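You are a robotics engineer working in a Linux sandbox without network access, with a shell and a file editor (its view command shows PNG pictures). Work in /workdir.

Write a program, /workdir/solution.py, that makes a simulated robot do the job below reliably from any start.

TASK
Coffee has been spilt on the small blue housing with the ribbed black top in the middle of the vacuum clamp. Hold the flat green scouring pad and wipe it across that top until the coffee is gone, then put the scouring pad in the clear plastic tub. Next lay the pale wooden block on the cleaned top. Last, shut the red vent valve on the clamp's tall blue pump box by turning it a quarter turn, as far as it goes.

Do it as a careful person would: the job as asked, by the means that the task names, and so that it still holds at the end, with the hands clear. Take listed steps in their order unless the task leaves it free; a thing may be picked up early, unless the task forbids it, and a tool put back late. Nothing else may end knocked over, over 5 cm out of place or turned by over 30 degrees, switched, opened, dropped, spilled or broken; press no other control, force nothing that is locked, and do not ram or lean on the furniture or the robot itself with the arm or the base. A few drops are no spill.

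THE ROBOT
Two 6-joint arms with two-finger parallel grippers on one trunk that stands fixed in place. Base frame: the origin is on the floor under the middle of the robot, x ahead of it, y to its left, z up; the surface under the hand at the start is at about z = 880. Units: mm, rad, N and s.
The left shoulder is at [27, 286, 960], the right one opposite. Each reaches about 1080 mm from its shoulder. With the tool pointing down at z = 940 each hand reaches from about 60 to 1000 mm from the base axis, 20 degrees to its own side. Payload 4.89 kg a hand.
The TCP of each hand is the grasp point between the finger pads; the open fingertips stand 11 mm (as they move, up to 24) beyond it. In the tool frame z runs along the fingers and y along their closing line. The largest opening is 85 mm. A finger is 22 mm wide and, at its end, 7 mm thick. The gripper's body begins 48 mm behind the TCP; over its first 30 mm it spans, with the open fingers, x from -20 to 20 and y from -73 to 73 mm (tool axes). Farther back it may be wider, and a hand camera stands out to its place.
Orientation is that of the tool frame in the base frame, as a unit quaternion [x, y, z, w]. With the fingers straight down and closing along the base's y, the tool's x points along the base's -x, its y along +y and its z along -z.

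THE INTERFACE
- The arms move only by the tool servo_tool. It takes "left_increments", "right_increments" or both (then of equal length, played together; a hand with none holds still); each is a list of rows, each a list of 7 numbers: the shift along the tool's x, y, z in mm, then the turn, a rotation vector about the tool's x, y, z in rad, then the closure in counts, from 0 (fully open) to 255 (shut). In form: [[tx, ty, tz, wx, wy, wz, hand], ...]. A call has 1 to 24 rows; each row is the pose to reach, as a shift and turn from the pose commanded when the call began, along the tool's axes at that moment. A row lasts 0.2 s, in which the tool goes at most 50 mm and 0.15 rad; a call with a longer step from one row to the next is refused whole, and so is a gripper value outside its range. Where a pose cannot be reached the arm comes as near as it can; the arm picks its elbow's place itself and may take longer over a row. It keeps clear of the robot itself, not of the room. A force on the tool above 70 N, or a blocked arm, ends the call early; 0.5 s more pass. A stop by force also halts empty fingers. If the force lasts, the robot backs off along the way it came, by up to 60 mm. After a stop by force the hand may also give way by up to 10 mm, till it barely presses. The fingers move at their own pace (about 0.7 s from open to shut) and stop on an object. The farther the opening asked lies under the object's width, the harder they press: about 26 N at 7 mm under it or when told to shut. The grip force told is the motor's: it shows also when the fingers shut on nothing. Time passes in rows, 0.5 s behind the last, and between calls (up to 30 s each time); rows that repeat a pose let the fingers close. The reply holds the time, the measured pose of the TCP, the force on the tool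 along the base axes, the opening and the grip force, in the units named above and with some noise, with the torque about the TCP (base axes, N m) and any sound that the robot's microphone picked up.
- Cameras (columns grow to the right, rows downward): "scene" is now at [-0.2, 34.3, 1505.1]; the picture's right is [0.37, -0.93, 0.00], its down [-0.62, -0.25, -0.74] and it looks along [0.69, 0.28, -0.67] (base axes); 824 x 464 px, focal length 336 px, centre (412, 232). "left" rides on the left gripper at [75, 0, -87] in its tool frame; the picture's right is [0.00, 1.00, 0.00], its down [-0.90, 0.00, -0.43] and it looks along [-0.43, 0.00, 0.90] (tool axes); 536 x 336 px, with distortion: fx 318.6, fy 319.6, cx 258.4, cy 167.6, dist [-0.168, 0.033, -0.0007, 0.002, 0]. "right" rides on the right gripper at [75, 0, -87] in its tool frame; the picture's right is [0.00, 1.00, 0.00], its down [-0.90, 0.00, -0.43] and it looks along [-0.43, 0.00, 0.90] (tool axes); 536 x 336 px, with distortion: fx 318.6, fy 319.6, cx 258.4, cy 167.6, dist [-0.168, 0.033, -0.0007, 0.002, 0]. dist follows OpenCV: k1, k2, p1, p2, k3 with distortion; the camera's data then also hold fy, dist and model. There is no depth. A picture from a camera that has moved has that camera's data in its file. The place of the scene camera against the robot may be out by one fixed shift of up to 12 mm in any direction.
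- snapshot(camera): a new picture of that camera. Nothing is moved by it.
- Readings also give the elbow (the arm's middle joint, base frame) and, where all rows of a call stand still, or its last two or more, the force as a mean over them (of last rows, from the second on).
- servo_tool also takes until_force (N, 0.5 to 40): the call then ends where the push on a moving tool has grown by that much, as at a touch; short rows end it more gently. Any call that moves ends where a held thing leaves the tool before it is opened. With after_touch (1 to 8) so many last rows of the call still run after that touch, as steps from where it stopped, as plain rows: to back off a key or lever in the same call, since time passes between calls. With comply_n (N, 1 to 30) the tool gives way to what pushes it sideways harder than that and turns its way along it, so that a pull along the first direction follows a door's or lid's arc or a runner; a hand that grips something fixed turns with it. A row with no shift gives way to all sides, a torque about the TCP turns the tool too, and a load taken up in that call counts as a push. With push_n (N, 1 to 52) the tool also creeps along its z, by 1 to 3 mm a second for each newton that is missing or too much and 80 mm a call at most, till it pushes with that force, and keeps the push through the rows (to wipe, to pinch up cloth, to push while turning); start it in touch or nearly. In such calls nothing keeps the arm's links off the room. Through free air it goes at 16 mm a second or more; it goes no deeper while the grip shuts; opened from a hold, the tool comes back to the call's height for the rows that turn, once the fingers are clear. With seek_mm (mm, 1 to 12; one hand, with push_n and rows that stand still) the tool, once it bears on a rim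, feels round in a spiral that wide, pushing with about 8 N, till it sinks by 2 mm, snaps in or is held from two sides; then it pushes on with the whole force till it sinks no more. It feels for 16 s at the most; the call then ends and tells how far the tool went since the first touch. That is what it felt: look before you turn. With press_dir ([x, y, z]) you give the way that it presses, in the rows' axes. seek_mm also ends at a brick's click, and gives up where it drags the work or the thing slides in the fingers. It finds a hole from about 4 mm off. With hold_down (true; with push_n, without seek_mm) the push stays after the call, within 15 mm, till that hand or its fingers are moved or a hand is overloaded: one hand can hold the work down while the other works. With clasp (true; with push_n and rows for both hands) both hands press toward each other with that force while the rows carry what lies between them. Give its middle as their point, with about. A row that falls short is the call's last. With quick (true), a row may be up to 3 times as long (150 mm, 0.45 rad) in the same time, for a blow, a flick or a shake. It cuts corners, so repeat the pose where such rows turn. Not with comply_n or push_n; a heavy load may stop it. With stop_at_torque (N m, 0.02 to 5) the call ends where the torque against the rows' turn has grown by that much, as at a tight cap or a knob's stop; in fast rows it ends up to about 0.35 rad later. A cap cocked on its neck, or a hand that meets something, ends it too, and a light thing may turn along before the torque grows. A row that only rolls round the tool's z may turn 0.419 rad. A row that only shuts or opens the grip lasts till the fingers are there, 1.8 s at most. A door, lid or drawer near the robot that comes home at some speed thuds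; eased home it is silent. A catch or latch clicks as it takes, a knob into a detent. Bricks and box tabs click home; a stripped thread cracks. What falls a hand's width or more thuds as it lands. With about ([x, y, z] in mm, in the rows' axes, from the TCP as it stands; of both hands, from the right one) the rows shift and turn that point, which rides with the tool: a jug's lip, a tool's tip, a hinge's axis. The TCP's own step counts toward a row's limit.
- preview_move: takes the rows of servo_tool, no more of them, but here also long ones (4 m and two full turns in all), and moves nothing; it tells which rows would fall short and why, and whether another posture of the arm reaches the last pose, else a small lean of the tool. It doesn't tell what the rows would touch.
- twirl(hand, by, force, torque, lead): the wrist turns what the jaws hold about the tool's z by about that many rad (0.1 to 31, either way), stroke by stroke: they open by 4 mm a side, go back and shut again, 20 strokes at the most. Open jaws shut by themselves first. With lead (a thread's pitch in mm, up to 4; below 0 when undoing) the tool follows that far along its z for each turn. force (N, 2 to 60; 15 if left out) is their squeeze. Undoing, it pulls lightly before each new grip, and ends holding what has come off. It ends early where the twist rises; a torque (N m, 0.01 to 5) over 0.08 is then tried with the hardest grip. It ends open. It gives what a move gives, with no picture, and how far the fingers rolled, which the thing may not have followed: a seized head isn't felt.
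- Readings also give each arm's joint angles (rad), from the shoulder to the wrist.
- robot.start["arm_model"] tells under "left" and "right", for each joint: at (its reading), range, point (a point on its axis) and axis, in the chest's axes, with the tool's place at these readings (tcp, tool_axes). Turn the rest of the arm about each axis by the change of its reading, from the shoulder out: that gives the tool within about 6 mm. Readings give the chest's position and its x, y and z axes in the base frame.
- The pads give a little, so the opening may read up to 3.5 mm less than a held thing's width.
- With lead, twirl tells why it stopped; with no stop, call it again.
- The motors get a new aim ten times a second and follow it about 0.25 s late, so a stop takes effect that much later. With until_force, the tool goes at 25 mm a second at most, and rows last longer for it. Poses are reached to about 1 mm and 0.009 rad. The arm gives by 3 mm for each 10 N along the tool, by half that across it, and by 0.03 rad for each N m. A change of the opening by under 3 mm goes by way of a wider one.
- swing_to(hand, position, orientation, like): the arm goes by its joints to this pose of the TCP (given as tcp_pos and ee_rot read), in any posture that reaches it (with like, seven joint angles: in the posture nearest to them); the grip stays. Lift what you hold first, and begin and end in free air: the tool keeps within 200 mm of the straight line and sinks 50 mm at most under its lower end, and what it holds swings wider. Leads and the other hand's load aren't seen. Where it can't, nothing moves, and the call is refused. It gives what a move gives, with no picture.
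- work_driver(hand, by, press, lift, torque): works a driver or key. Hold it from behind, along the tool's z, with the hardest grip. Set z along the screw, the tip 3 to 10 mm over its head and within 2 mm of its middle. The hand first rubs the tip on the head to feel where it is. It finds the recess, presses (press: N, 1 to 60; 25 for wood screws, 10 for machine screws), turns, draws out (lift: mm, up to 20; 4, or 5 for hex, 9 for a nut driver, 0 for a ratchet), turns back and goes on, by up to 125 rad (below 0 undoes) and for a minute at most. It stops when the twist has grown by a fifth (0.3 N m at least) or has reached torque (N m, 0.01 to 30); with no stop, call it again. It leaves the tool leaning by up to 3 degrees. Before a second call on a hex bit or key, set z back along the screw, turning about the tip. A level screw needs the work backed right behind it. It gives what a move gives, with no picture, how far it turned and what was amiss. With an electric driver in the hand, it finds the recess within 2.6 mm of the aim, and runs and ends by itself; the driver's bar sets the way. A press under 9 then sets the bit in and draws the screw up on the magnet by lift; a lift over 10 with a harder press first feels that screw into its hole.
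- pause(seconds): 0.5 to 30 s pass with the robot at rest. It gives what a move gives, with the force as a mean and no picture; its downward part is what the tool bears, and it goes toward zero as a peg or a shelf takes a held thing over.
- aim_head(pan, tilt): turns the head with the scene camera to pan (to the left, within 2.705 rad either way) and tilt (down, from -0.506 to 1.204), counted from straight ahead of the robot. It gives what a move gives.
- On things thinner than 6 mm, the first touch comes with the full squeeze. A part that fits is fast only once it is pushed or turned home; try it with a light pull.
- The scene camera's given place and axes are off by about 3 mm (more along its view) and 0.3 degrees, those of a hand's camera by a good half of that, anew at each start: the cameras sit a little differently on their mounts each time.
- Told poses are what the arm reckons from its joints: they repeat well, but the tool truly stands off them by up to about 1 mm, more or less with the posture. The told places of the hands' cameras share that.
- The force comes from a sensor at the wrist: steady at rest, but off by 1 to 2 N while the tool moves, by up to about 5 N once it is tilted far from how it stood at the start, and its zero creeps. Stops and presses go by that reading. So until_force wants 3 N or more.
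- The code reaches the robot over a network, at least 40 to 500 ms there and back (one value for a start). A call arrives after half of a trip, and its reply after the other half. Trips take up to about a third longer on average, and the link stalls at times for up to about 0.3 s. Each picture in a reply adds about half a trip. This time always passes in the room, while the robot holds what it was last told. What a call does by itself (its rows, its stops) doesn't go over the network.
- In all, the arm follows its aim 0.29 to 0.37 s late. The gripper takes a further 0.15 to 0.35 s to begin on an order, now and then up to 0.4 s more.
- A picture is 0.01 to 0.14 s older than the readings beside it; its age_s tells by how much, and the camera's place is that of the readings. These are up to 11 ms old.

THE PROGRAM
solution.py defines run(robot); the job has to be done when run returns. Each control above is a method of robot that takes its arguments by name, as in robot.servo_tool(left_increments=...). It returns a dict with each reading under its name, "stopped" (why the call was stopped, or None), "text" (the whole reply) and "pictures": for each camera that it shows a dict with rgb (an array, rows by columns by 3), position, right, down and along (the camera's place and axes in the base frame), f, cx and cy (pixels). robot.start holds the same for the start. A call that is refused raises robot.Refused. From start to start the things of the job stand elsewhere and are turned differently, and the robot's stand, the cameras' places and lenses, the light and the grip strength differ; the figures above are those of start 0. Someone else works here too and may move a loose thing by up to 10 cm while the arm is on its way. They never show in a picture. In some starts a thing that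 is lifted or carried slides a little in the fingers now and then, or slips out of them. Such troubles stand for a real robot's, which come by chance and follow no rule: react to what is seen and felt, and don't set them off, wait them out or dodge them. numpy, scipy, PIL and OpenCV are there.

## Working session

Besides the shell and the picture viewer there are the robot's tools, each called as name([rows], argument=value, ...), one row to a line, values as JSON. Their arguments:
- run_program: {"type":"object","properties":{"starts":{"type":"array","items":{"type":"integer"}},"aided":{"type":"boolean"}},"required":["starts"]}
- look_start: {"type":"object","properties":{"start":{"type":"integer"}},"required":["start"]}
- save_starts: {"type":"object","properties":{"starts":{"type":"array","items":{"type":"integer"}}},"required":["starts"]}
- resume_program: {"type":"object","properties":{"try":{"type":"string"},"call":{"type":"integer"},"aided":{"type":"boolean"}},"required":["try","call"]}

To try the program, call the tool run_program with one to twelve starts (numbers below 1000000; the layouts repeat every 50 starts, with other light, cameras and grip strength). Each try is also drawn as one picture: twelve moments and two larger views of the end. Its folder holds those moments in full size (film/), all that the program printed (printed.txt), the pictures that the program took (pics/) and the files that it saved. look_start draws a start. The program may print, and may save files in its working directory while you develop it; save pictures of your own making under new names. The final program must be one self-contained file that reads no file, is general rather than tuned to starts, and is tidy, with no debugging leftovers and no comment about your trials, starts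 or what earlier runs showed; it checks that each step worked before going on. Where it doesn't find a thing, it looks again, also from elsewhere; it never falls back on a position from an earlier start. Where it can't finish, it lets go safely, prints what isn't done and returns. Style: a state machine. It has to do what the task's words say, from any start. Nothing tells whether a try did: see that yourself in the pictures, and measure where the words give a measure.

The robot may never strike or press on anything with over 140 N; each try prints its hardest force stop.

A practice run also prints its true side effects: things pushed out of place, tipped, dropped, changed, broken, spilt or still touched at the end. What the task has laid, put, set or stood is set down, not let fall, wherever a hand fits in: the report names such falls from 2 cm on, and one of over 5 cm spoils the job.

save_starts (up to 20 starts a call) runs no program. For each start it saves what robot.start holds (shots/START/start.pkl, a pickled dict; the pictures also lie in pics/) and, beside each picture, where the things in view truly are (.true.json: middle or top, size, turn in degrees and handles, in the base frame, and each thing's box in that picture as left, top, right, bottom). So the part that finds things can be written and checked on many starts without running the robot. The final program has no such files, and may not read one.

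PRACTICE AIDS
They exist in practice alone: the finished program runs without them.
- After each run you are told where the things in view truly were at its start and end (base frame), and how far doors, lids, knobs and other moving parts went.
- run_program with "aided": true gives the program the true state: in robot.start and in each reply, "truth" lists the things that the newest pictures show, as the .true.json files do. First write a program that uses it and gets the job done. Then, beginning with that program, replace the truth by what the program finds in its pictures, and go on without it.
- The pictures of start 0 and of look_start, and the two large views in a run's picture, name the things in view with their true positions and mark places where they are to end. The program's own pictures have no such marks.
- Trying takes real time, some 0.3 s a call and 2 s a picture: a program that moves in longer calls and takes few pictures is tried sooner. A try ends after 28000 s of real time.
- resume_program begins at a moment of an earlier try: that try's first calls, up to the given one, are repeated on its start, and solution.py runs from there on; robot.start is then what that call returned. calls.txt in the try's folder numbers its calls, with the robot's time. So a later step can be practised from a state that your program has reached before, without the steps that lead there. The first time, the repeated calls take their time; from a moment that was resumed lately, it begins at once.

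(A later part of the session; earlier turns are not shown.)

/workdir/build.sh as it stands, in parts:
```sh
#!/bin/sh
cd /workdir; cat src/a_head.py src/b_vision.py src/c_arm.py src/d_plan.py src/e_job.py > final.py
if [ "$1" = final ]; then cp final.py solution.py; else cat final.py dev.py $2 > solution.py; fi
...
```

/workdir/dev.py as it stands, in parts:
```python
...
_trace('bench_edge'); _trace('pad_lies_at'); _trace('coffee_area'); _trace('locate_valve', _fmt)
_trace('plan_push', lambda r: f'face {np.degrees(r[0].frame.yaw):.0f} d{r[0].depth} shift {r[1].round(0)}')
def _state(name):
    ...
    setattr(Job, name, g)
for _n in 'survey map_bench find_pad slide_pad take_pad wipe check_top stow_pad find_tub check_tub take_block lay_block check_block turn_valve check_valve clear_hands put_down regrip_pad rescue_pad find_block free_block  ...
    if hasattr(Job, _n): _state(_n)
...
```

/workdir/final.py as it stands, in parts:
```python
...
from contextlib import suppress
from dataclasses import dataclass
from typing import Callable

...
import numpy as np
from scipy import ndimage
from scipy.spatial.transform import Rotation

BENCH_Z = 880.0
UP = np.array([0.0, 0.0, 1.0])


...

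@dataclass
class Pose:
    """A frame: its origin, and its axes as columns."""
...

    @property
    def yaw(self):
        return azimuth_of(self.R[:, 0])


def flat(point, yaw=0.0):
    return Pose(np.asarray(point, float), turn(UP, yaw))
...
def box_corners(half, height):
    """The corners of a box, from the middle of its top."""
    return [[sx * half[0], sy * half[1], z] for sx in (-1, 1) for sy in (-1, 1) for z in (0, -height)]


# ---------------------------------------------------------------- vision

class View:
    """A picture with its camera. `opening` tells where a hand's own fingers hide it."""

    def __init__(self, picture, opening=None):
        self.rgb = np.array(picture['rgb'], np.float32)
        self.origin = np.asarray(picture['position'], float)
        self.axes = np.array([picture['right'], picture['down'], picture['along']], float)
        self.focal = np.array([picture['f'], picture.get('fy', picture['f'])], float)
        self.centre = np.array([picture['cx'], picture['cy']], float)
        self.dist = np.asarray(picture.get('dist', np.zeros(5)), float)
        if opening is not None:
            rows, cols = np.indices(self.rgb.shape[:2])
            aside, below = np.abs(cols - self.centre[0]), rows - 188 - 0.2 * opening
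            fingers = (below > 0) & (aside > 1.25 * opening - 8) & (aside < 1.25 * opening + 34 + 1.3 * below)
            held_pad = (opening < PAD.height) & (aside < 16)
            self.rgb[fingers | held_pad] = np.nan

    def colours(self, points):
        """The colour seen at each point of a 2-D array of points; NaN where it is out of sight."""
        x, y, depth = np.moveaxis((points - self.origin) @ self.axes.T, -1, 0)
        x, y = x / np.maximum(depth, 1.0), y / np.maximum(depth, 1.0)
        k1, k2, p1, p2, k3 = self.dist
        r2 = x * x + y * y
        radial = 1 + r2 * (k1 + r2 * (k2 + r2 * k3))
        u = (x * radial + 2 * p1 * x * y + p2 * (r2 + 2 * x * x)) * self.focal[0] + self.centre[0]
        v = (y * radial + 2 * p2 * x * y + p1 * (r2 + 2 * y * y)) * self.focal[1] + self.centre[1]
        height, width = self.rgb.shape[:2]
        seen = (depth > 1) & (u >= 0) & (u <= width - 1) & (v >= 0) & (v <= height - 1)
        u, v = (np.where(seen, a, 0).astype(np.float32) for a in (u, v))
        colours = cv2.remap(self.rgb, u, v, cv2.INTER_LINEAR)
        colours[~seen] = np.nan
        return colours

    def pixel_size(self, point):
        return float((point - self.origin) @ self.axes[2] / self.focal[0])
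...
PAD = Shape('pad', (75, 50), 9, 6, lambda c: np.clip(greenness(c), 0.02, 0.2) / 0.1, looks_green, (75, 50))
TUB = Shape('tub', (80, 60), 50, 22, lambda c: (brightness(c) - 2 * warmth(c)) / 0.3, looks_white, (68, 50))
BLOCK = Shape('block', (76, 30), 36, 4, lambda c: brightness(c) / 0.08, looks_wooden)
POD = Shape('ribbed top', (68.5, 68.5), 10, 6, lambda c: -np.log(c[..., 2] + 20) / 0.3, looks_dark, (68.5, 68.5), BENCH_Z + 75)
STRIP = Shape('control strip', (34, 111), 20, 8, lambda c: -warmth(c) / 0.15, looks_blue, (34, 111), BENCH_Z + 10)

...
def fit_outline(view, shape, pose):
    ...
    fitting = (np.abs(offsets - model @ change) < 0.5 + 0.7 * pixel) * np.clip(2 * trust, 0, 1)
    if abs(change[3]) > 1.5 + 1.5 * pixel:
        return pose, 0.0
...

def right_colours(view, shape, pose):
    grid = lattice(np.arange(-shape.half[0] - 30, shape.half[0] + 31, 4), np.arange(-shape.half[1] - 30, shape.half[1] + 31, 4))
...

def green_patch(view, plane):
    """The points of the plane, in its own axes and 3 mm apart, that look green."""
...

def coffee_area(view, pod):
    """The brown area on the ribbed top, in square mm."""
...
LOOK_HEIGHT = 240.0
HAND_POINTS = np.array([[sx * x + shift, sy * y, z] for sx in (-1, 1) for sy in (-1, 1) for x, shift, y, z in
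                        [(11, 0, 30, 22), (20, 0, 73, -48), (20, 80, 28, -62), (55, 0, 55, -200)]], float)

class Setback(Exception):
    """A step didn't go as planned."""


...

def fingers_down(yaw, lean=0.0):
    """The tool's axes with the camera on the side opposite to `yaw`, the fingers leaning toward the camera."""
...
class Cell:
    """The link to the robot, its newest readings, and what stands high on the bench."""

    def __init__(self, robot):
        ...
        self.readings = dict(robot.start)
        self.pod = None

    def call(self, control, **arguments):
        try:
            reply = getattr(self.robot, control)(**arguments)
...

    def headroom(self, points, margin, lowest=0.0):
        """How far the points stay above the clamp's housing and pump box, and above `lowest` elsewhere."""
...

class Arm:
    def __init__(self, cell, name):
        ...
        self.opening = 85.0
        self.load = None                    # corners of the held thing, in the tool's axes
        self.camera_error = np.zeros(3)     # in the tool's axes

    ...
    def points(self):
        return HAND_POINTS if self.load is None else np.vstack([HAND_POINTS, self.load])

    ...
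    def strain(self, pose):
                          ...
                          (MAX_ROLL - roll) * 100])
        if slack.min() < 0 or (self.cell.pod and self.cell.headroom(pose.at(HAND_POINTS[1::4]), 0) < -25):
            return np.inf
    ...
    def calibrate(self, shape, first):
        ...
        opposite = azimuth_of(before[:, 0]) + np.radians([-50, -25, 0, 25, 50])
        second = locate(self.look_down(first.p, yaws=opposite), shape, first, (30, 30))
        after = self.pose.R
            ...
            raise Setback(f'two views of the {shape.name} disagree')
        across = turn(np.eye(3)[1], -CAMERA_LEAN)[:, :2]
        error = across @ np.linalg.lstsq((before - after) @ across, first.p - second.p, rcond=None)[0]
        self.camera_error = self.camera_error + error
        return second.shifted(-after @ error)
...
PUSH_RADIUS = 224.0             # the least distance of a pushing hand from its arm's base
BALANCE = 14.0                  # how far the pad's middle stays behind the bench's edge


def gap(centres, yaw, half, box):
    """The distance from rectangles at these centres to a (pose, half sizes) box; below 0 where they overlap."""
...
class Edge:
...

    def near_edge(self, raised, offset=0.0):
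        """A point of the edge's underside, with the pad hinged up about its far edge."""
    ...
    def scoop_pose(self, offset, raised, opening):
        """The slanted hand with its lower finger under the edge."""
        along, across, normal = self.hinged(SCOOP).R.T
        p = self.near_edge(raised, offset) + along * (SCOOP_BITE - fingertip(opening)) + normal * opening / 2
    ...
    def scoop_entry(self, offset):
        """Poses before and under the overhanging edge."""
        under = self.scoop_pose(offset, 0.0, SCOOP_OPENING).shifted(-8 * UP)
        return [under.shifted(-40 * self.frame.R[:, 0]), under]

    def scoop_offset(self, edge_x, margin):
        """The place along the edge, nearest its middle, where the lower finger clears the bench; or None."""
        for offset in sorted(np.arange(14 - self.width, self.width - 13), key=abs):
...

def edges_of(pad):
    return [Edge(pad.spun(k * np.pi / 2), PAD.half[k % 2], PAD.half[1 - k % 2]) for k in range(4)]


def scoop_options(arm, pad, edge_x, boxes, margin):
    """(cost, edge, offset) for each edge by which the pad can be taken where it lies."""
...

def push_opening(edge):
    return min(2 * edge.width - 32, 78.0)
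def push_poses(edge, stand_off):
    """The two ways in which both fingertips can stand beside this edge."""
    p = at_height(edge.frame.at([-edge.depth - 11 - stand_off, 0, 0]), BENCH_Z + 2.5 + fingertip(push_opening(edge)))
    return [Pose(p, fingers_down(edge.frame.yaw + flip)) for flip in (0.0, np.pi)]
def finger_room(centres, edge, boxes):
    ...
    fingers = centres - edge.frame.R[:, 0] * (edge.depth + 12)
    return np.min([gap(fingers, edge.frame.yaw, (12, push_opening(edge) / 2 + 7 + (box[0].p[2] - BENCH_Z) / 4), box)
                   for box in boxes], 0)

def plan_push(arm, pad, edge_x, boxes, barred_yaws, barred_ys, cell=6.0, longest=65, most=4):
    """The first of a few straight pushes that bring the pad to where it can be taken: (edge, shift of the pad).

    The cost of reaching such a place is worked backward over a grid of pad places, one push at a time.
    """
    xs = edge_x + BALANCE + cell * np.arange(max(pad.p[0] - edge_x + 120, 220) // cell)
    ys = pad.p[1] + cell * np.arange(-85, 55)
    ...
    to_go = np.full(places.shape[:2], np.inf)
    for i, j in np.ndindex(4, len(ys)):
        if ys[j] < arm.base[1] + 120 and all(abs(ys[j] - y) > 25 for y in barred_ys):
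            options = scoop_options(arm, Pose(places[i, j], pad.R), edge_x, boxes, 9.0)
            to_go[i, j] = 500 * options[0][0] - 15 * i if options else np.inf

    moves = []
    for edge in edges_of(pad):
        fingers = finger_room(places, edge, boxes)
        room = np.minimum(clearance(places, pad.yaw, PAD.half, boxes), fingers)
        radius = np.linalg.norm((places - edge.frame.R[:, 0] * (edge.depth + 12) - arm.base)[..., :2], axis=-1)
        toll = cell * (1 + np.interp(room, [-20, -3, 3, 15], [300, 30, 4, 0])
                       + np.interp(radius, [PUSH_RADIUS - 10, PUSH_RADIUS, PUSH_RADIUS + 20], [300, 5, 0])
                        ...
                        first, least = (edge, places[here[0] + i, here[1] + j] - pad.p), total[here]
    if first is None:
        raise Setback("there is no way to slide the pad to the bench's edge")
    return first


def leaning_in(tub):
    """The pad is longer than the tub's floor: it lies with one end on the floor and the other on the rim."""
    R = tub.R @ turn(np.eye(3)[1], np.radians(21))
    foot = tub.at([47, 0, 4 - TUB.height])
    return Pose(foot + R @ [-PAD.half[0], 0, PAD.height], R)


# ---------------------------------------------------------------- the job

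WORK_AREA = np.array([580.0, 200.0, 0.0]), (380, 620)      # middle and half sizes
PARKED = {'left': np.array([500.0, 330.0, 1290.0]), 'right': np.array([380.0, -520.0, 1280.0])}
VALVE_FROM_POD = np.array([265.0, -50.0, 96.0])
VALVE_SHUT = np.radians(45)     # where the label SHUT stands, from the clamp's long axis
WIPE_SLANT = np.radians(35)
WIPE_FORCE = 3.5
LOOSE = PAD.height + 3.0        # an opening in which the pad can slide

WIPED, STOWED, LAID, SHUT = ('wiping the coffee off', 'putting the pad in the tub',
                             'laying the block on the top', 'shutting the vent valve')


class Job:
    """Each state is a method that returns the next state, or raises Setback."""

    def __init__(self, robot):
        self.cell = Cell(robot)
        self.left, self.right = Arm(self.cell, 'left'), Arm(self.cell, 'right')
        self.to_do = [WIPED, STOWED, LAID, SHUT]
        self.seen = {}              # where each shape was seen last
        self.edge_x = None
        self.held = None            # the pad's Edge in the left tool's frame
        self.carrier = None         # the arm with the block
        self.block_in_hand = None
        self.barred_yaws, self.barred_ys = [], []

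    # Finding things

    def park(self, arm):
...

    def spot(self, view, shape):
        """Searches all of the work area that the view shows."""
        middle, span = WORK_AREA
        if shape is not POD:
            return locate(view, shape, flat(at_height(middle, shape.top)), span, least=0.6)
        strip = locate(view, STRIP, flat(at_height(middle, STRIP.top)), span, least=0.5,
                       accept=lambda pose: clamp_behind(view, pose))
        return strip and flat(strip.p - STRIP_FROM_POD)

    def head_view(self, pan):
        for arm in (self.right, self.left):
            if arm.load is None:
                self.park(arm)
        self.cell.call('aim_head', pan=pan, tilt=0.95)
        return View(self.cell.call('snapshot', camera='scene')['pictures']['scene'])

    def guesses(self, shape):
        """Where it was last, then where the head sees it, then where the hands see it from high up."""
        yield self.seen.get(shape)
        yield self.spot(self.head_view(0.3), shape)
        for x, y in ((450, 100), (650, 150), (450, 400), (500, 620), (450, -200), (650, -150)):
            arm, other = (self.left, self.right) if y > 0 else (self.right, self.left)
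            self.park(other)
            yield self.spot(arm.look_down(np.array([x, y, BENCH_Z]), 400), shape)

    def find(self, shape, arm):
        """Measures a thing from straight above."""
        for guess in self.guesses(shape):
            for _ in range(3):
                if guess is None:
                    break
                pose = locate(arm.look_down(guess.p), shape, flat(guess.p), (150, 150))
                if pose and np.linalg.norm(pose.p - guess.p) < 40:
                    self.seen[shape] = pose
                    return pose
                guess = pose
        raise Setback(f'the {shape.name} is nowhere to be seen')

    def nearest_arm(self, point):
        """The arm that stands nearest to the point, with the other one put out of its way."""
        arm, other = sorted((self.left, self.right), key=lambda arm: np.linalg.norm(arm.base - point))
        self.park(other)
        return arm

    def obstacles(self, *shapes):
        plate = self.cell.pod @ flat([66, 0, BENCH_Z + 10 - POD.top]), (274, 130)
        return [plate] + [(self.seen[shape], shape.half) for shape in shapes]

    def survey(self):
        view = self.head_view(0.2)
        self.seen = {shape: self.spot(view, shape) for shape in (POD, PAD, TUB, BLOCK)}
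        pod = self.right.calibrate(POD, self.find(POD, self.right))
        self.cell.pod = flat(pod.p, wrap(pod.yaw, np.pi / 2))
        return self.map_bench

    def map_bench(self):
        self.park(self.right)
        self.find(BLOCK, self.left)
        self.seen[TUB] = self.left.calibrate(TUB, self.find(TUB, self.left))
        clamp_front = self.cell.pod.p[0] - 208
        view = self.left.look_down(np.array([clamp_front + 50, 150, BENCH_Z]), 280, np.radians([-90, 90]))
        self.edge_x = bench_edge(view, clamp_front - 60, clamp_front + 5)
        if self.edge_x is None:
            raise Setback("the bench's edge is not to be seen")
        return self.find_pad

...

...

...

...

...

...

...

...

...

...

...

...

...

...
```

```bash
cd /workdir && cp -r src src_v1 && cat > e20.py <<'E'
from ed import edit
edit('a_head',
'''BENCH_Z = 880.0
''','''BENCH_Z = 880.0
PLATE_Z = BENCH_Z + 10      # the top of the clamp's base plate
''',
'''for z in (0, -height)]

''','''for z in (0, -height)]


@dataclass
class Box:
    """Something that stands upright: the middle of its top, and its half sizes."""
    pose: Pose
    half: tuple

    @property
    def top(self):
        return self.pose.p[2]

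    def beside(self, points):
        """How far the points are outside its outline, seen from above."""
        return (np.abs(self.pose.local(points)[..., :2]) - self.half).max(-1)

    def gap(self, centres, yaw, half):
        """Its distance from rectangles at these centres; below 0 where they overlap."""
        own, other = self.pose.R[:2, :2], turn(UP, yaw)[:2, :2]
        axes = np.hstack([own, other])
        reach = np.abs(axes.T @ own) @ self.half + np.abs(axes.T @ other) @ half
        return (np.abs((centres - self.pose.p)[..., :2] @ axes) - reach).max(-1)


def clearance(centres, yaw, half, boxes):
    return np.min([box.gap(centres, yaw, half) for box in boxes], 0)


def room(points, boxes):
    """The distance of each point from the nearest box; below 0 inside one."""
    return np.min([np.maximum(box.beside(points), points[..., 2] - box.top) for box in boxes], 0)


def ground(points, boxes, margin=0.0):
    """The height of what stands under each point, or within the margin of it."""
    return np.max([np.where(box.beside(points) < margin, box.top, BENCH_Z) for box in boxes], 0)

''',
'from scipy import ndimage\n','from scipy import ndimage, optimize\n',
'from dataclasses import dataclass\n','from dataclasses import dataclass, replace\nfrom itertools import product\n')

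edit('b_vision',
"TUB = Shape('tub', (80, 60),","TUB = Shape('tub', (81, 60.7),",
"POD = Shape('ribbed top', (68.5, 68.5), 10, 6, lambda c: -np.log(c[..., 2] + 20) / 0.3, looks_dark, (68.5, 68.5), BENCH_Z + 75)",
"BLOCK_ON_EDGE = replace(BLOCK, half=(76, 18), height=60)\nPOD = Shape('ribbed top', (69, 69), 10, 6, lambda c: -np.log(c[..., 2] + 20) / 0.3, looks_dark, (69, 69), BENCH_Z + 75)",
"(34, 111), BENCH_Z + 10)","(34, 111), PLATE_Z)",
"if abs(change[3]) > 1.5 + 1.5 * pixel:","if abs(change[3]) > 0.045 * np.mean(shape.half) + 1.2 * pixel:",
'''def right_colours(''','''def oversize(view, shape, pose):
    """The share by which the shape looks larger than it is."""
    offsets = outline_offsets(view, shape, pose, 6.0)[1].reshape(len(SIDES), -1)
    return float(np.median(offsets / [[shape.half[axis]] for axis, _ in SIDES]))


def right_colours(''',
('def green_patch(','def coffee_area('),'''def green_patch(view, middle, span, step):
    """The points of the largest green patch in the level plane round `middle`; None if it is too small for the pad."""
    grid = lattice(*(np.arange(-reach, reach, step) for reach in span)) + middle
    green = greenness(view.colours(grid))
    parts, count = ndimage.label(ndimage.binary_opening(green > 0.1, np.ones((3, 3))))
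    if not count:
        return None
    patch = grid[parts == 1 + np.bincount(parts.ravel())[1:].argmax()]
    return patch if len(patch) * step ** 2 > 1500 else None


def loose_pad(view, patch):
    """The pad's pose however it lies or leans, from the outline of its patch; None if that isn't all of it."""
    ways = np.array([level(azimuth) for azimuth in np.radians(np.arange(0, 360, 5))]).T
    extent = (patch @ ways).max(0)
    corners = [corner for cut in ((0, 4), (4, 0)) for corner in box_corners(np.subtract(PAD.half, cut), PAD.height)]
    long_axis = np.linalg.eigh(np.cov(patch.T))[1][:, -1]

    def pose_of(values):
        return Pose(values[:3], turn(UP, azimuth_of(long_axis)) @ turn(values[3:], 1))

    def misfit(values):
        rays = pose_of(values).at(corners) - view.origin
        shadows = view.origin + rays * (patch[0, 2] - view.origin[2]) / rays[:, 2:]
        return (shadows @ ways).max(0) - extent

    fits = [optimize.least_squares(misfit, [*patch.mean(0), *tilt], x_scale=[50, 50, 50, 1, 1, 1], max_nfev=40)
            for tilt in product((-0.6, 0.01, 0.6), (-0.6, 0.01, 0.6), (0.01, 1.4))]
    best = min(fits, key=lambda fit: fit.cost)
    pose = pose_of(best.x)
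    if pose.R[2, 2] < 0:
        pose = pose @ Pose(-PAD.height * UP, np.diag([1.0, -1.0, -1.0]))
    return pose if best.fun.std() < 1.2 and pose.at(corners)[:, 2].min() > BENCH_Z - 15 else None


''')

edit('c_arm',
('HAND_POINTS = ','\n\nclass Setback'),
'''# The clamp's parts, from the middle of the ribbed top: x, y, height of the top, half sizes.
CLAMP_PARTS = {'plate': (66, 0, -75, (274, 130)), 'housing': (0, 0, 0, (70, 70)), 'strip': (-165, 0, -40, (36, 112)),
               'hose': (147, 0, -50, (78, 6)), 'pump box': (262, 0, 107, (54, 92)),
               'front bolt': (-110, 119, -69, (7, 7)), 'rear bolt': (198, 119, -69, (7, 7))}
''',
'''def fingers_down(''','''def finger_spread(opening, height):
    """Half the hand's width along the closing line, this far behind the fingertips."""
    return max(opening / 2 + np.interp(height, [0, 30, 45], [7, 14, 32]), np.interp(height, [10, 80], [0, 64]))


def hand_points(opening):
    """Points on the fingers, the palm, the camera and the wrist, in the tool's axes."""
    tip = fingertip(opening)
    rings = [(0, np.interp(h, [35, 60], [11, 20]), finger_spread(opening, h), tip - h) for h in (0, 15, 30, 45, 60, 80)]
    rings += [(0, 11, opening / 2, tip), (0, 11, opening / 2, tip - 20), (0, 20, 20, -48), (80, 20, 28, -62), (0, 55, 55, -200)]
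    return np.array([[middle + sx * x, sy * y, z] for middle, x, y, z in rings for sx in (-1, 0, 1) for sy in (-1, 1)])


SHUT_HAND, OPEN_HAND = hand_points(0), hand_points(85)


def fingers_down(''',
"and what stands high on the bench","and where the clamp stands",
'''        self.pod = None
''','''        self.pod = None
        self.clamp = []         # a Box for each part
        self.drop_site = None   # where something has just left a hand
''',
('    def headroom(','class Arm:'),'''    def place_clamp(self, pod):
        self.pod = pod
        self.clamp = [Box(pod @ flat([x, y, z]), half) for x, y, z, half in CLAMP_PARTS.values()]

    def lift_for_travel(self, points):
        floor = np.maximum(ground(points, self.clamp, 25), TUB.top - 15) + 45 if self.clamp else BENCH_Z + 250
        return max((floor - points[:, 2]).max(), 0.0)


''',
"        return HAND_POINTS if self.load is None else np.vstack([HAND_POINTS, self.load])",
"        return np.vstack([SHUT_HAND, OPEN_HAND] + ([] if self.load is None else [self.load]))",
"(self.cell.pod and self.cell.headroom(pose.at(HAND_POINTS[1::4]), 0) < -25)","(self.cell.clamp and room(pose.at(SHUT_HAND), self.cell.clamp).min() < -15)",
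'''                self.load = None
                raise Dropped''','''                self.load, self.cell.drop_site = None, self.pose.p
                raise Dropped''',
('        second = locate(self.look_down(first.p',"        after = "),'''        view = self.look_down(first.p, yaws=opposite)
        second = locate(view, shape, first, (30, 30))
''',
'''        across = turn(np.eye(3)[1], -CAMERA_LEAN)[:, :2]
''','''        across, along = np.hsplit(turn(np.eye(3)[1], -CAMERA_LEAN), [2])
''',
"self.camera_error = self.camera_error + error","self.camera_error = self.camera_error + error - along[:, 0] * oversize(view, shape, second) * (view.origin - second.p)[2]")

edit('d_plan',
('def gap(','@dataclass\nclass Edge'),'',
"BALANCE = 14.0                  # how far the pad's middle stays behind the bench's edge\n",
"BALANCE = 14.0                  # how far the pad's middle stays behind the bench's edge\nDRAG_RADIUS = 48.0              # the mean distance of the pad's underside from its middle\nSKIM = 2.0                      # the height of pushing fingertips over the ground\n",
'''    def near_edge(''','''    @property
    def lift(self):
        """How far the pad has to be hinged up here till the slanted hand lines up with it."""
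        return max(SCOOP + np.arcsin(self.frame.R[2, 0]), 0.0)

    def near_edge(''',
"self.hinged(SCOOP).R.T","self.hinged(self.lift).R.T",
".shifted(-8 * UP)",".shifted(-8 * self.frame.R[:, 2])",
('\n    def scoop_offset(','\n\ndef edges_of'),'',
('def scoop_options(','def push_opening'),'''def scoop_options(arm, pad, boxes, margin):
    """(cost, edge, offset along it) for each edge that has room for a finger under it."""
    options, hand = [], hand_points(SCOOP_OPENING)
    offsets = np.array(sorted(range(-30, 31, 3), key=abs), float)
    for edge in edges_of(pad):
        if edge.lift > SCOOP + 0.15 or abs(edge.frame.R[2, 1]) > 0.3:
            continue
        swept = np.vstack([pose.at(hand) for pose in edge.scoop_entry(0)])
        free = room(swept + offsets[:, None, None] * edge.frame.R[:, 1], boxes).min(1) > margin
        if free.any():
            offset = offsets[free][0]
            options.append((max(map(arm.strain, edge.scoop_entry(offset))) + abs(offset) / 40, edge, offset))
    return sorted((option for option in options if np.isfinite(option[0])), key=lambda option: option[0])


''',
"BENCH_Z + 2.5 + fingertip","BENCH_Z + SKIM + fingertip",
('    return np.min([gap(fingers','\n\ndef plan_push'),
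'''    return np.min([box.gap(fingers, edge.frame.yaw, (12, finger_spread(push_opening(edge), box.top - BENCH_Z - SKIM)))
                   for box in boxes], 0)
''',
"def plan_push(arm, pad, edge_x, boxes,","def plan_push(arm, pad, bench, boxes,",
"    xs = edge_x + BALANCE","    edge_x = bench.pose.p[0] - bench.half[0]\n    xs = edge_x + BALANCE",
('    for i, j in np.ndindex(4','    moves = []'),'''    for i, j in np.ndindex(4, len(ys)):
        if -100 < ys[j] < arm.base[1] - 30 and all(abs(ys[j] - y) > 25 for y in barred_ys):
            options = scoop_options(arm, Pose(places[i, j], pad.R), [bench] + boxes, 8.0)
            under_shoulder = max(300 - np.hypot(*(places[i, j] - arm.base)[:2]), 0)
            to_go[i, j] = 500 * options[0][0] - 15 * i + 5 * under_shoulder if options else np.inf

''',
"        room = np.minimum(clearance","        space = np.minimum(clearance",
"np.interp(room, [-20","np.interp(space, [-20",
'''    if first is None:
        raise Setback("there is no way to slide the pad to the bench's edge")
    return first
''','''    return first


def shoved(pad, contact, way, steps):
    """The pad's poses as its point `contact` is pushed along `way`, 10 mm a step."""
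    poses = [pad]
    for _ in range(steps):
        lever = at_height(pad.R @ contact, 0)
        step = 10 * (DRAG_RADIUS ** 2 * way + lever * (lever @ way)) / (DRAG_RADIUS ** 2 + lever @ lever)
        pad = Pose(pad.p + step, turn(np.cross(lever, step), DRAG_RADIUS ** -2) @ pad.R)
        poses.append(pad)
    return poses


def plan_nudges(pad, bench, plate, boxes, stand_off=7.0):
    """Pushes that take a pad which lies on or against something toward free bench: (cost, opening, start, shift)."""
    nudges = []
    for edge, slew, place in product(edges_of(pad), (-1, 0, 1), (None, -0.65, 0, 0.65)):
        spread = place is None      # two fingers apart keep the pad straight; shut fingers turn it
        opening, steps = (push_opening(edge), 22) if spread else (0.0, 7)
        contact = np.array([-edge.depth, (place or 0) * edge.width, 0])
        way = level(edge.frame.yaw + slew * (0.2 if spread else 0.5))
        shifts = np.outer(10 * np.arange(steps + 1), way)

        underside = lattice(np.linspace(-1, 1, 6) * edge.depth, np.linspace(-1, 1, 6) * edge.width).reshape(-1, 3) - 5 * UP
        course = np.array([pose.at(underside) for pose in shoved(edge.frame, contact * (not spread), way, steps)])
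        jammed = (room(course, boxes) < np.minimum(room(course[0], boxes), 0) - 4).any(1)
        jammed |= bench.beside(course.mean(1)) > max(bench.beside(pad.p), -60) + 1
        burden = np.maximum(plate.pose.local(course)[..., 1] * -1 + plate.half[1] + 60, 0).mean(1)
        burden += sum(np.maximum(45 - box.beside(course), 0).mean(1) for box in boxes if box.top > PLATE_Z + 10) * 2

        rim = edge.frame.at([contact, contact - PAD.height * UP])
        behind = min(rim, key=lambda point: point @ way) - level(edge.frame.yaw) * (11 + stand_off)
        for quarter in range(0, 4, 2 if spread else 1):
            hand = Pose(at_height(behind, fingertip(opening)), fingers_down(edge.frame.yaw + quarter * np.pi / 2))
            swept = hand.at(hand_points(opening)) + shifts[:, None] + way * stand_off * (shifts[:, None] @ way > 0)[..., None]
            tips = np.maximum.accumulate((ground(swept, boxes, 3) - swept[..., 2]).max(1)) + SKIM
            tips = np.maximum(tips, rim[:, 2].max() - 18)
            overlap = rim[:, 2].max() - tips
            cost = burden + 0.15 * np.arange(steps + 1) + 3 * np.maximum(5 - overlap, 0) + 2 * abs(slew) + 2 * (not spread)
            cost[np.logical_or.accumulate(jammed | (overlap < 0))] = np.inf
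            best = 3 + int(cost[3:].argmin())
            if np.isfinite(cost[best]):
                nudges.append((cost[best], opening, hand.shifted(tips[best] * UP), shifts[best] + way * stand_off))
    return nudges
''',
"foot = tub.at([47,","foot = tub.at([52,")

edit('e_job',
'''        self.edge_x = None
''','''        self.bench = None
''',
'''        self.barred_yaws, self.barred_ys = [], []
''','''        self.barred_yaws = []       # pushes that could not be begun
        self.barred_ys = []         # places on the bench's edge where the pad could not be taken
        self.nudged_at = []
''',
('    def spot(','    def head_view('),'''    def spot(self, view, shape):
        """Searches all of the work area that the view shows."""
        middle, span = WORK_AREA
        if shape is PAD:
            patch = green_patch(view, at_height(middle, PAD.top), span, 3.0)
            return None if patch is None else flat(patch.mean(0))
        if shape is POD:
            strip = locate(view, STRIP, flat(at_height(middle, STRIP.top)), span, least=0.5,
                           accept=lambda pose: clamp_behind(view, pose))
            return strip and flat(strip.p - STRIP_FROM_POD)
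        return self.measure(view, shape, middle, span, least=0.6)

    def measure(self, view, shape, near, span=(190, 190), least=0.65):
        if shape is PAD:
            patch = green_patch(view, near, span, 0.8)
            pad = None if patch is None else loose_pad(view, patch)
            if pad and self.flat_on_bench(pad):
                return fit_outline(view, PAD, flat(at_height(pad.p, PAD.top), pad.yaw))[0]
            return pad
        if shape is BLOCK and self.cell.clamp:
            places = (locate(view, lying, flat(at_height(near, z + lying.height)), span, least,
                             accept=lambda pose: abs(ground(pose.p, self.cell.clamp[:2]) - z) < 11)
                      for lying, z in product((BLOCK, BLOCK_ON_EDGE), (BENCH_Z, PLATE_Z, POD.top)))
            return next(filter(None, places), None)
        return locate(view, shape, flat(at_height(near, shape.top)), span, least)

    def flat_on_bench(self, pad):
        return (pad.R[2, 2] > np.cos(0.15) and pad.p[2] < PAD.top + 12
                and clearance(pad.p, pad.yaw, PAD.half, self.cell.clamp) > -4)

''',
('    def guesses(','    def survey('),'''    def guesses(self, shape):
        """Where it fell or was last, then where the head sees it, then where the hands see it from high up."""
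        fell_at, self.cell.drop_site = self.cell.drop_site, None
        yield self.seen.get(shape) if fell_at is None else flat(at_height(fell_at, shape.top))
        yield self.spot(self.head_view(0.3), shape)
        for x, y in LOOKOUTS[::-1] if shape is POD else LOOKOUTS:
            point = np.array([x, y, BENCH_Z])
            yield self.spot(self.arm_for(point).look_down(point, 400), shape)

    def find(self, shape, arm=None):
        """Measures a thing from straight above."""
        for guess in self.guesses(shape):
            for _ in range(3):
                if guess is None:
                    break
                view = (arm or self.arm_for(guess.p)).look_down(guess.p)
                pose = self.measure(view, shape, guess.p)
                if pose and np.linalg.norm(pose.p - guess.p) < 40:
                    self.seen[shape] = pose
                    return pose
                guess = pose or self.spot(view, shape)
        raise Setback(f'the {shape.name} is nowhere to be seen')

    def arm_for(self, point):
        """The left arm, unless the point is far from it and nearer to the right one. The other is put aside."""
        left, right = (np.linalg.norm(arm.base - point) for arm in (self.left, self.right))
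        arm, other = (self.left, self.right) if left < max(right, 700) else (self.right, self.left)
        self.park(other)
        return arm

    def obstacles(self, *shapes):
        return self.cell.clamp + [Box(self.seen[shape], shape.half) for shape in shapes]

''',
"        self.cell.pod = flat(pod.p, wrap(pod.yaw, np.pi / 2))","        self.cell.place_clamp(flat(pod.p, wrap(pod.yaw, np.pi / 2)))",
('    def map_bench(','    def bite_fully('),'''    def map_bench(self):
        self.park(self.right)
        self.seen[TUB] = self.left.calibrate(TUB, self.find(TUB, self.left))
        clamp_front = self.cell.pod.p[0] - 208
        view = self.left.look_down(np.array([clamp_front + 50, 150, BENCH_Z]), 280, np.radians([-90, 90]))
        edge_x = bench_edge(view, clamp_front - 60, clamp_front + 5)
        if edge_x is None:
            raise Setback("the bench's edge is not to be seen")
        self.bench = Box(flat([edge_x + 500, 0, BENCH_Z]), (500, 1500))
        self.find(BLOCK)
        return self.find_pad

    # Taking the pad

    def scoops(self):
        pad = self.seen[PAD]
        if any(abs(pad.p[1] - y) < 15 for y in self.barred_ys):
            return []
        return scoop_options(self.left, pad, [self.bench] + self.obstacles(TUB, BLOCK), 4.0)

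    def find_pad(self):
        pad = self.find(PAD)
        if WIPED not in self.to_do and lies_in(pad, self.seen[TUB]):
            return self.check_tub
        if self.scoops():
            return self.take_pad
        return self.slide_pad if self.flat_on_bench(pad) else self.nudge_pad

    def slide_pad(self):
        arm, pad, boxes = self.left, self.seen[PAD], self.obstacles(TUB, BLOCK)
        push = plan_push(arm, pad, self.bench, boxes, self.barred_yaws, self.barred_ys)
        if push is None:
            return self.nudge_pad
        edge, shift = push
        self.barred_yaws.append(edge.frame.yaw)
        self.park(self.right)
        stand_off = float(np.clip(finger_room(pad.p, edge, boxes) / 2, 4, 9))
        plans = [[beside, touching, touching.shifted(shift + PUSH_RISE * UP)]
                 for beside, touching in zip(push_poses(edge, stand_off), push_poses(edge, 0))]
        beside, touching, end = plans[arm.choose(plans)]
        arm.travel(beside, opening=push_opening(edge))
        met = arm.feel_to(beside)
        moved = not pad_lies_at(arm.picture(), pad)
        if met and not moved:
            raise Setback('the fingers met something beside the pad')
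        self.barred_yaws.clear()
        if moved:
            return self.find_pad
        length = np.linalg.norm(shift)
        arm.move(touching, step=4)
        for share in (1 - 45 / length, 1) if length > 80 else (1,):
            blocked = arm.feel_to(touching.shifted((end.p - touching.p) * share), force=15)
            self.seen[PAD] = pad.shifted(at_height(arm.pose.p - touching.p, 0))
            if blocked or share == 1 or not pad_lies_at(arm.picture(), self.seen[PAD]):
                break
        arm.shift(-4 * edge.frame.R[:, 0])
        return self.find_pad

    def nudge_pad(self):
        pad = self.seen[PAD]
        arm = self.arm_for(pad.p)
        nudges = [nudge for nudge in plan_nudges(pad, self.bench, self.cell.clamp[0], self.obstacles(TUB, BLOCK))
                  if all(np.linalg.norm(nudge[2].p - place) > 12 for place in self.nudged_at)]
        if not nudges:
            raise Setback('the fingers have no room beside the pad')
        plans = [[start, start.shifted(shift)] for _, _, start, shift in nudges]
        _, opening, start, shift = nudges[arm.choose(plans, [nudge[0] / 5 for nudge in nudges])]
        self.nudged_at.append(start.p)
        self.barred_yaws.clear()
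        arm.travel(start, opening=opening)
        if arm.feel_to(start) and arm.pose.p[2] > start.p[2] + 4:
            raise Setback('the fingers met something beside the pad')
        arm.feel_to(start.shifted(shift + 2 * UP), force=12)
        self.seen[PAD] = pad.shifted(at_height(arm.pose.p - start.p, 0))
        arm.shift(-4 * unit(shift))
        return self.find_pad

    def take_pad(self):
        arm, pad, options = self.left, self.seen[PAD], self.scoops()
        if WIPED in self.to_do:
            self.watch_top()
        else:
            self.park(self.right)
        self.barred_ys.append(pad.p[1])
        _, edge, offset = options[arm.choose([edge.scoop_entry(offset) for _, edge, offset in options])]
        before, under = edge.scoop_entry(offset)
        arm.travel(before, opening=SCOOP_OPENING)
        met = arm.feel_to(before, force=6)
        moved = not pad_lies_at(arm.picture(), pad)
        if not moved and (met or arm.feel_to(under, force=6)):
            raise Setback("the fingers met something at the pad's edge")
        self.barred_ys.pop()
        if moved:
            return self.find_pad
        arm.move(*(edge.scoop_pose(offset, raised, SCOOP_OPENING) for raised in np.linspace(0, edge.lift, 10)))
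        openings = np.linspace(SCOOP_OPENING, LOOSE, 6)
        arm.play([edge.scoop_pose(offset, edge.lift, opening) for opening in openings], openings)
        self.bite_fully(Edge(edge.hinged(edge.lift), edge.depth, edge.width))
        arm.shift([15, 0, 40], step=15)
        return self.wipe if WIPED in self.to_do else self.stow_pad

''',
('    def inspect(','        view, tool = '),'''    def watch_top(self):
        """Brings the right camera to a slanted view of the top, free of glare."""
        R = turn(np.eye(3)[0], 0.35) @ fingers_down(np.pi / 2)
        station = self.cell.pod @ Pose(np.array([0.0, -170.0, 230.0]), R)
        if np.linalg.norm(self.right.pose.p - station.p) > 10:
            self.right.travel(station, opening=85.0)

    def inspect(self):
        """A picture of the top. It also tells how the pad sits in the left hand."""
        self.watch_top()
''',
"flat([0 if by_its_end else -5, 0, 0])","flat([0 if by_its_end else -5, 0, 0])",
('    def check_tub(','    def find_valve('),'''    def check_tub(self):
        if not lies_in(self.find(PAD), self.seen[TUB]):
            raise Dropped('the pad is not in the tub')
        self.to_do.remove(STOWED)
        return self.find_block

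    # The block

    def find_block(self):
        block = self.find(BLOCK)
        on_edge = block.p[2] - ground(block.p, self.cell.clamp[:2]) > (BLOCK.height + BLOCK_ON_EDGE.height) / 2
        return self.tip_block if on_edge else self.take_block

    def tip_block(self, opening=50.0):
        """Rolls the block, which stands on a narrow side, back onto a broad one."""
        block = self.seen[BLOCK]
        arm = self.arm_for(block.p)
        plans, costs = [], []
        for side, flip in product((-np.pi / 2, np.pi / 2), (0, np.pi)):
            frame = block.spun(side)
            plans.append([frame @ Pose(np.array([x, 0, z + fingertip(opening)]), fingers_down(flip))
                          for x, z in ((-37, -12), (-29, -12), (-9, -2), (18, 0))])
            needed = np.vstack([plans[-1][0].at(hand_points(opening)), frame.at([[80, y, -50] for y in (-76, 0, 76)])])
            costs.append(-min(room(needed, self.obstacles(TUB)).min(), 30) / 5)
        beside, *roll = plans[arm.choose(plans, costs)]
        arm.travel(beside, opening=opening)
        if arm.feel_to(beside):
            raise Setback('the fingers met something beside the block')
        arm.move(*roll, step=4, until_force=12)
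        return self.find_block

    def take_block(self, opening=75.0):
        block = self.seen[BLOCK]
        arm = self.carrier = self.arm_for(block.p)
        grips, costs = [], []
        for yaw, lean, shift, depth in product((0, np.pi), (0, -0.3, 0.3), (0, -20, 20, -45, 45), (10, 4)):
            grips.append(block @ Pose(np.array([shift, 0, -depth]), fingers_down(yaw, lean)))
            space = room(grips[-1].at(hand_points(opening)), self.obstacles(TUB)).min()
            costs.append(abs(shift) / 30 - depth / 30 + abs(lean) + max(4 - space, 0) / 3)
        grip = grips[arm.choose([[grip.shifted(80 * UP), grip] for grip in grips], costs)]
        arm.travel(grip.shifted(80 * UP), opening=opening)
        now, share = fit_outline(arm.picture(), BLOCK, block)
        if share < 0.25 or np.linalg.norm(now.p - block.p) > 10:
            return self.find_block
        if arm.feel_to(grip) and arm.pose.p[2] > block.p[2] + 2:
            raise Setback('the fingers came down on something at the block')
        arm.set_jaws(0)
        if not arm.grips(2 * BLOCK.half[1] - 6, 2 * BLOCK.half[1] + 4):
            raise Setback('the fingers missed the block')
        self.block_in_hand = arm.pose.inverse() @ block
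        arm.load = self.block_in_hand.at(box_corners(BLOCK.half, BLOCK.height))
        return self.lay_block

    def lay_block(self):
        arm, place = self.carrier, self.cell.pod.shifted(BLOCK.height * UP)
        yaws = np.radians(np.arange(0, 360, 30))
        goals = [place.spun(yaw) @ self.block_in_hand.inverse() for yaw in yaws]
        goal = goals[arm.choose([[goal.shifted(45 * UP), goal] for goal in goals], np.abs(wrap(yaws, np.pi)))]
        if place.local(arm.pose.p)[1] > 190:
            arm.travel(goal.shifted(190 * place.R[:, 1]))
        arm.travel(goal)
        if not (arm.feel_to(goal.shifted(12 * UP), force=6) or arm.feel_to(goal.shifted(-15 * UP), force=6, step=1.5)):
            raise Setback('the block did not meet the top')
        arm.load = None
        arm.set_jaws(85)
        arm.shift(55 * UP, step=20)
        self.seen[BLOCK] = place
        return self.check_block

    def check_block(self):
        offset = self.find(BLOCK).p - self.cell.pod.at(BLOCK.height * UP)
        if np.hypot(*offset[:2]) > 20 or abs(offset[2]) > 10:
            raise Dropped('the block does not lie on the middle of the top')
        self.to_do.remove(LAID)
        return self.turn_valve

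    # The valve

''',
'''        arm = self.right
        valve, to_turn''','''        arm = self.right
        self.park(self.left)
        valve, to_turn''',
'''        self.let_pad_down(rest, slant, let_go)
''','''        self.seen[PAD] = tub
        self.let_pad_down(rest, slant, let_go)
''',
"VALVE_FROM_POD = ","LOOKOUTS = [(450, 100), (650, 150), (450, 400), (500, 620), (650, -150), (450, -200)]\nVALVE_FROM_POD = ",
"WIPE_SLANT = ","PUSH_RISE = 2.5                 # fingers that rise a little as they push can't wedge the pad\nWIPE_SLANT = ",
('    def put_down(','        print(\'Not done'),'''    def put_down(self):
        """Sets what a hand still holds down on free bench, and lets go."""
        for arm in (self.left, self.right):
            if arm.load is not None:
                spots = lattice(np.arange(400, 701, 25), np.arange(0, 401, 25)).reshape(-1, 3) + BENCH_Z * UP
                spot = spots[np.minimum(room(spots, self.obstacles(TUB, BLOCK)), -self.bench.beside(spots)).argmax()]
                with suppress(Setback):
                    corners = arm.pose.at(arm.load)
                    goal = arm.pose.shifted(spot - at_height(corners.mean(0), corners[:, 2].min() + 10))
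                    arm.travel(goal)
                    arm.feel_to(goal, force=4)
                arm.load = None
        self.back_off()
        with suppress(Setback):
            self.clear_hands()

    def resume(self):
        """The state that takes the job up again after a setback."""
        if self.cell.pod is None:
            return self.survey
        if self.bench is None or None in (self.seen[TUB], self.seen[BLOCK]):
            return self.map_bench
        holding = self.left.load is not None or self.right.load is not None
        next_states = {WIPED: self.wipe if holding else self.find_pad,
                       STOWED: self.find_tub if holding else self.find_pad,
                       LAID: self.lay_block if holding else self.find_block,
                       SHUT: self.turn_valve}
        return next_states[self.to_do[0]] if self.to_do else self.clear_hands

    def run(self):
        state, runs, setbacks = self.survey, Counter(), Counter()
        while state:
            name = state.__name__
            runs[name] += 1
            if runs[name] > MOST_RUNS.get(name, 10) or setbacks[name] > MOST_SETBACKS:
                self.put_down()
                break
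            try:
                state = state()
                setbacks[name] = 0
            except Setback as setback:
                print(f'{name}: {setback}')
                setbacks[name] += not isinstance(setback, Dropped)
                self.back_off()
                state = self.map_bench if state == self.slide_pad else self.resume()
''',
'''WIPED, STOWED, LAID, SHUT =''','''MOST_RUNS = {'find_pad': 60, 'slide_pad': 30, 'nudge_pad': 20, 'find_block': 16}     # of other states: 10
MOST_SETBACKS = 3               # of one state in a row

WIPED, STOWED, LAID, SHUT =''')
E
python3 e20.py && sed -i "s/rescue_pad find_block free_block free_pad settle_pad/find_block tip_block nudge_pad/; s/_trace('plan_push', lambda r: f/_trace('loose_pad', lambda r: r and _fmt(r) + ' tilt %.0f ctr %s TRUE %s' % (np.degrees(np.arccos(r.R[2, 2])), r.at([0, 0, -4.5]).round(), _tr('pad')))\n_trace('plan_push', lambda r: r and f/" dev.py && python3 - <<'E'
import sys; sys.path.insert(0,'/workdir')
from ed import edit
edit('d_plan',"    return Pose(foot + R @ [-PAD.half[0], 0, PAD.height], R)\n",'''    return Pose(foot + R @ [-PAD.half[0], 0, PAD.height], R)


def lies_in(pad, tub):
    x, y, z = tub.local(pad.at(-PAD.height / 2 * UP))
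    return abs(x) < 45 and abs(y) < 30 and z < -4
''')
E
./build.sh dev; cat > t4.py <<'E'
import time,glob,re
exec(open('final.py').read())
from kin import loadpic
fs=['runs/019_start2/pics/104_left.png', 'runs/019_start7/pics/220_left.png', 'runs/019_start27/pics/100_left.png', 'runs/019_start36/pics/120_left.png','runs/019_start12/pics/164_left.png','runs/019_start12/pics/091_left.png','runs/019_start12/pics/084_left.png']
fs+=[f for f in sorted(glob.glob('runs/019_start4/pics/*_left.png')) if loadpic(f)['position'][1]<-100][:2]
for s in (2,6,23,36): fs+=sorted(glob.glob(f'runs/019_start{s}/pics/*_left.png'))[5:6]
ls=optimize.least_squares; rec=[]
def ls2(*a,**k):
    r=ls(*a,**k); rec.append(r.fun.std()); return r
optimize.least_squares=ls2
for f in fs:
    v=View(loadpic(f),85); t=time.time(); rec.clear()
    patch=green_patch(v,v.origin-240*UP,(190,190),0.8)
    p=loose_pad(v,patch) if patch is not None else None
    print(f[5:],p and (p.at([0,0,-4.5]).round(1),np.degrees(p.yaw).round(),np.degrees(np.arccos(p.R[2,2])).round(1)),np.sort(rec).round(2)[[0,3,8]],'%.1fs'%(time.time()-t))
E
python3 t4.py
```

```text
1403 final.py
019_start2/pics/104_left.png (array([558.3, 346.5, 905.2]), np.float64(-100.0), np.float64(18.6)) [0.36 0.36 0.36] 0.3s
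019_start7/pics/220_left.png (array([475.3, 379.7, 902.8]), np.float64(165.0), np.float64(20.9)) [0.35 0.35 0.35] 0.3s
019_start27/pics/100_left.png (array([486.6, 449.2, 901.9]), np.float64(140.0), np.float64(18.3)) [0.38 0.38 0.38] 0.2s
019_start36/pics/120_left.png (array([508.5, 223.3, 906.5]), np.float64(-144.0), np.float64(21.1)) [0.32 0.32 0.32] 0.1s
019_start12/pics/164_left.png (array([434.2, -37.1, 872.3]), np.float64(87.0), np.float64(0.4)) [0.31 0.31 0.31] 0.1s
019_start12/pics/091_left.png (array([439.8, -38.2, 873.8]), np.float64(-110.0), np.float64(0.5)) [0.27 0.27 0.27] 0.1s
019_start12/pics/084_left.png None [2.23 2.23 2.26] 0.3s
019_start4/pics/120_left.png (array([ 563.5, -135.2,  892.1]), np.float64(-178.0), np.float64(0.7)) [0.26 0.26 0.26] 0.2s
019_start4/pics/137_left.png (array([ 564.6, -133.3,  891.9]), np.float64(-179.0), np.float64(0.4)) [0.27 0.27 0.27] 0.1s
019_start2/pics/032_left.png (array([540.2, 144.5, 878. ]), np.float64(103.0), np.float64(0.3)) [0.29 0.29 0.29] 0.1s
019_start6/pics/033_left.png (array([320.1, 316.6, 882.6]), np.float64(117.0), np.float64(0.6)) [0.29 0.29 0.29] 0.1s
019_start23/pics/033_left.png (array([345.6, 408.6, 879.6]), np.float64(96.0), np.float64(0.5)) [0.24 0.24 0.24] 0.1s
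019_start36/pics/031_left.png (array([408.4, 413.2, 878.7]), np.float64(-176.0), np.float64(0.4)) [0.27 0.27 0.27] 0.1s
```

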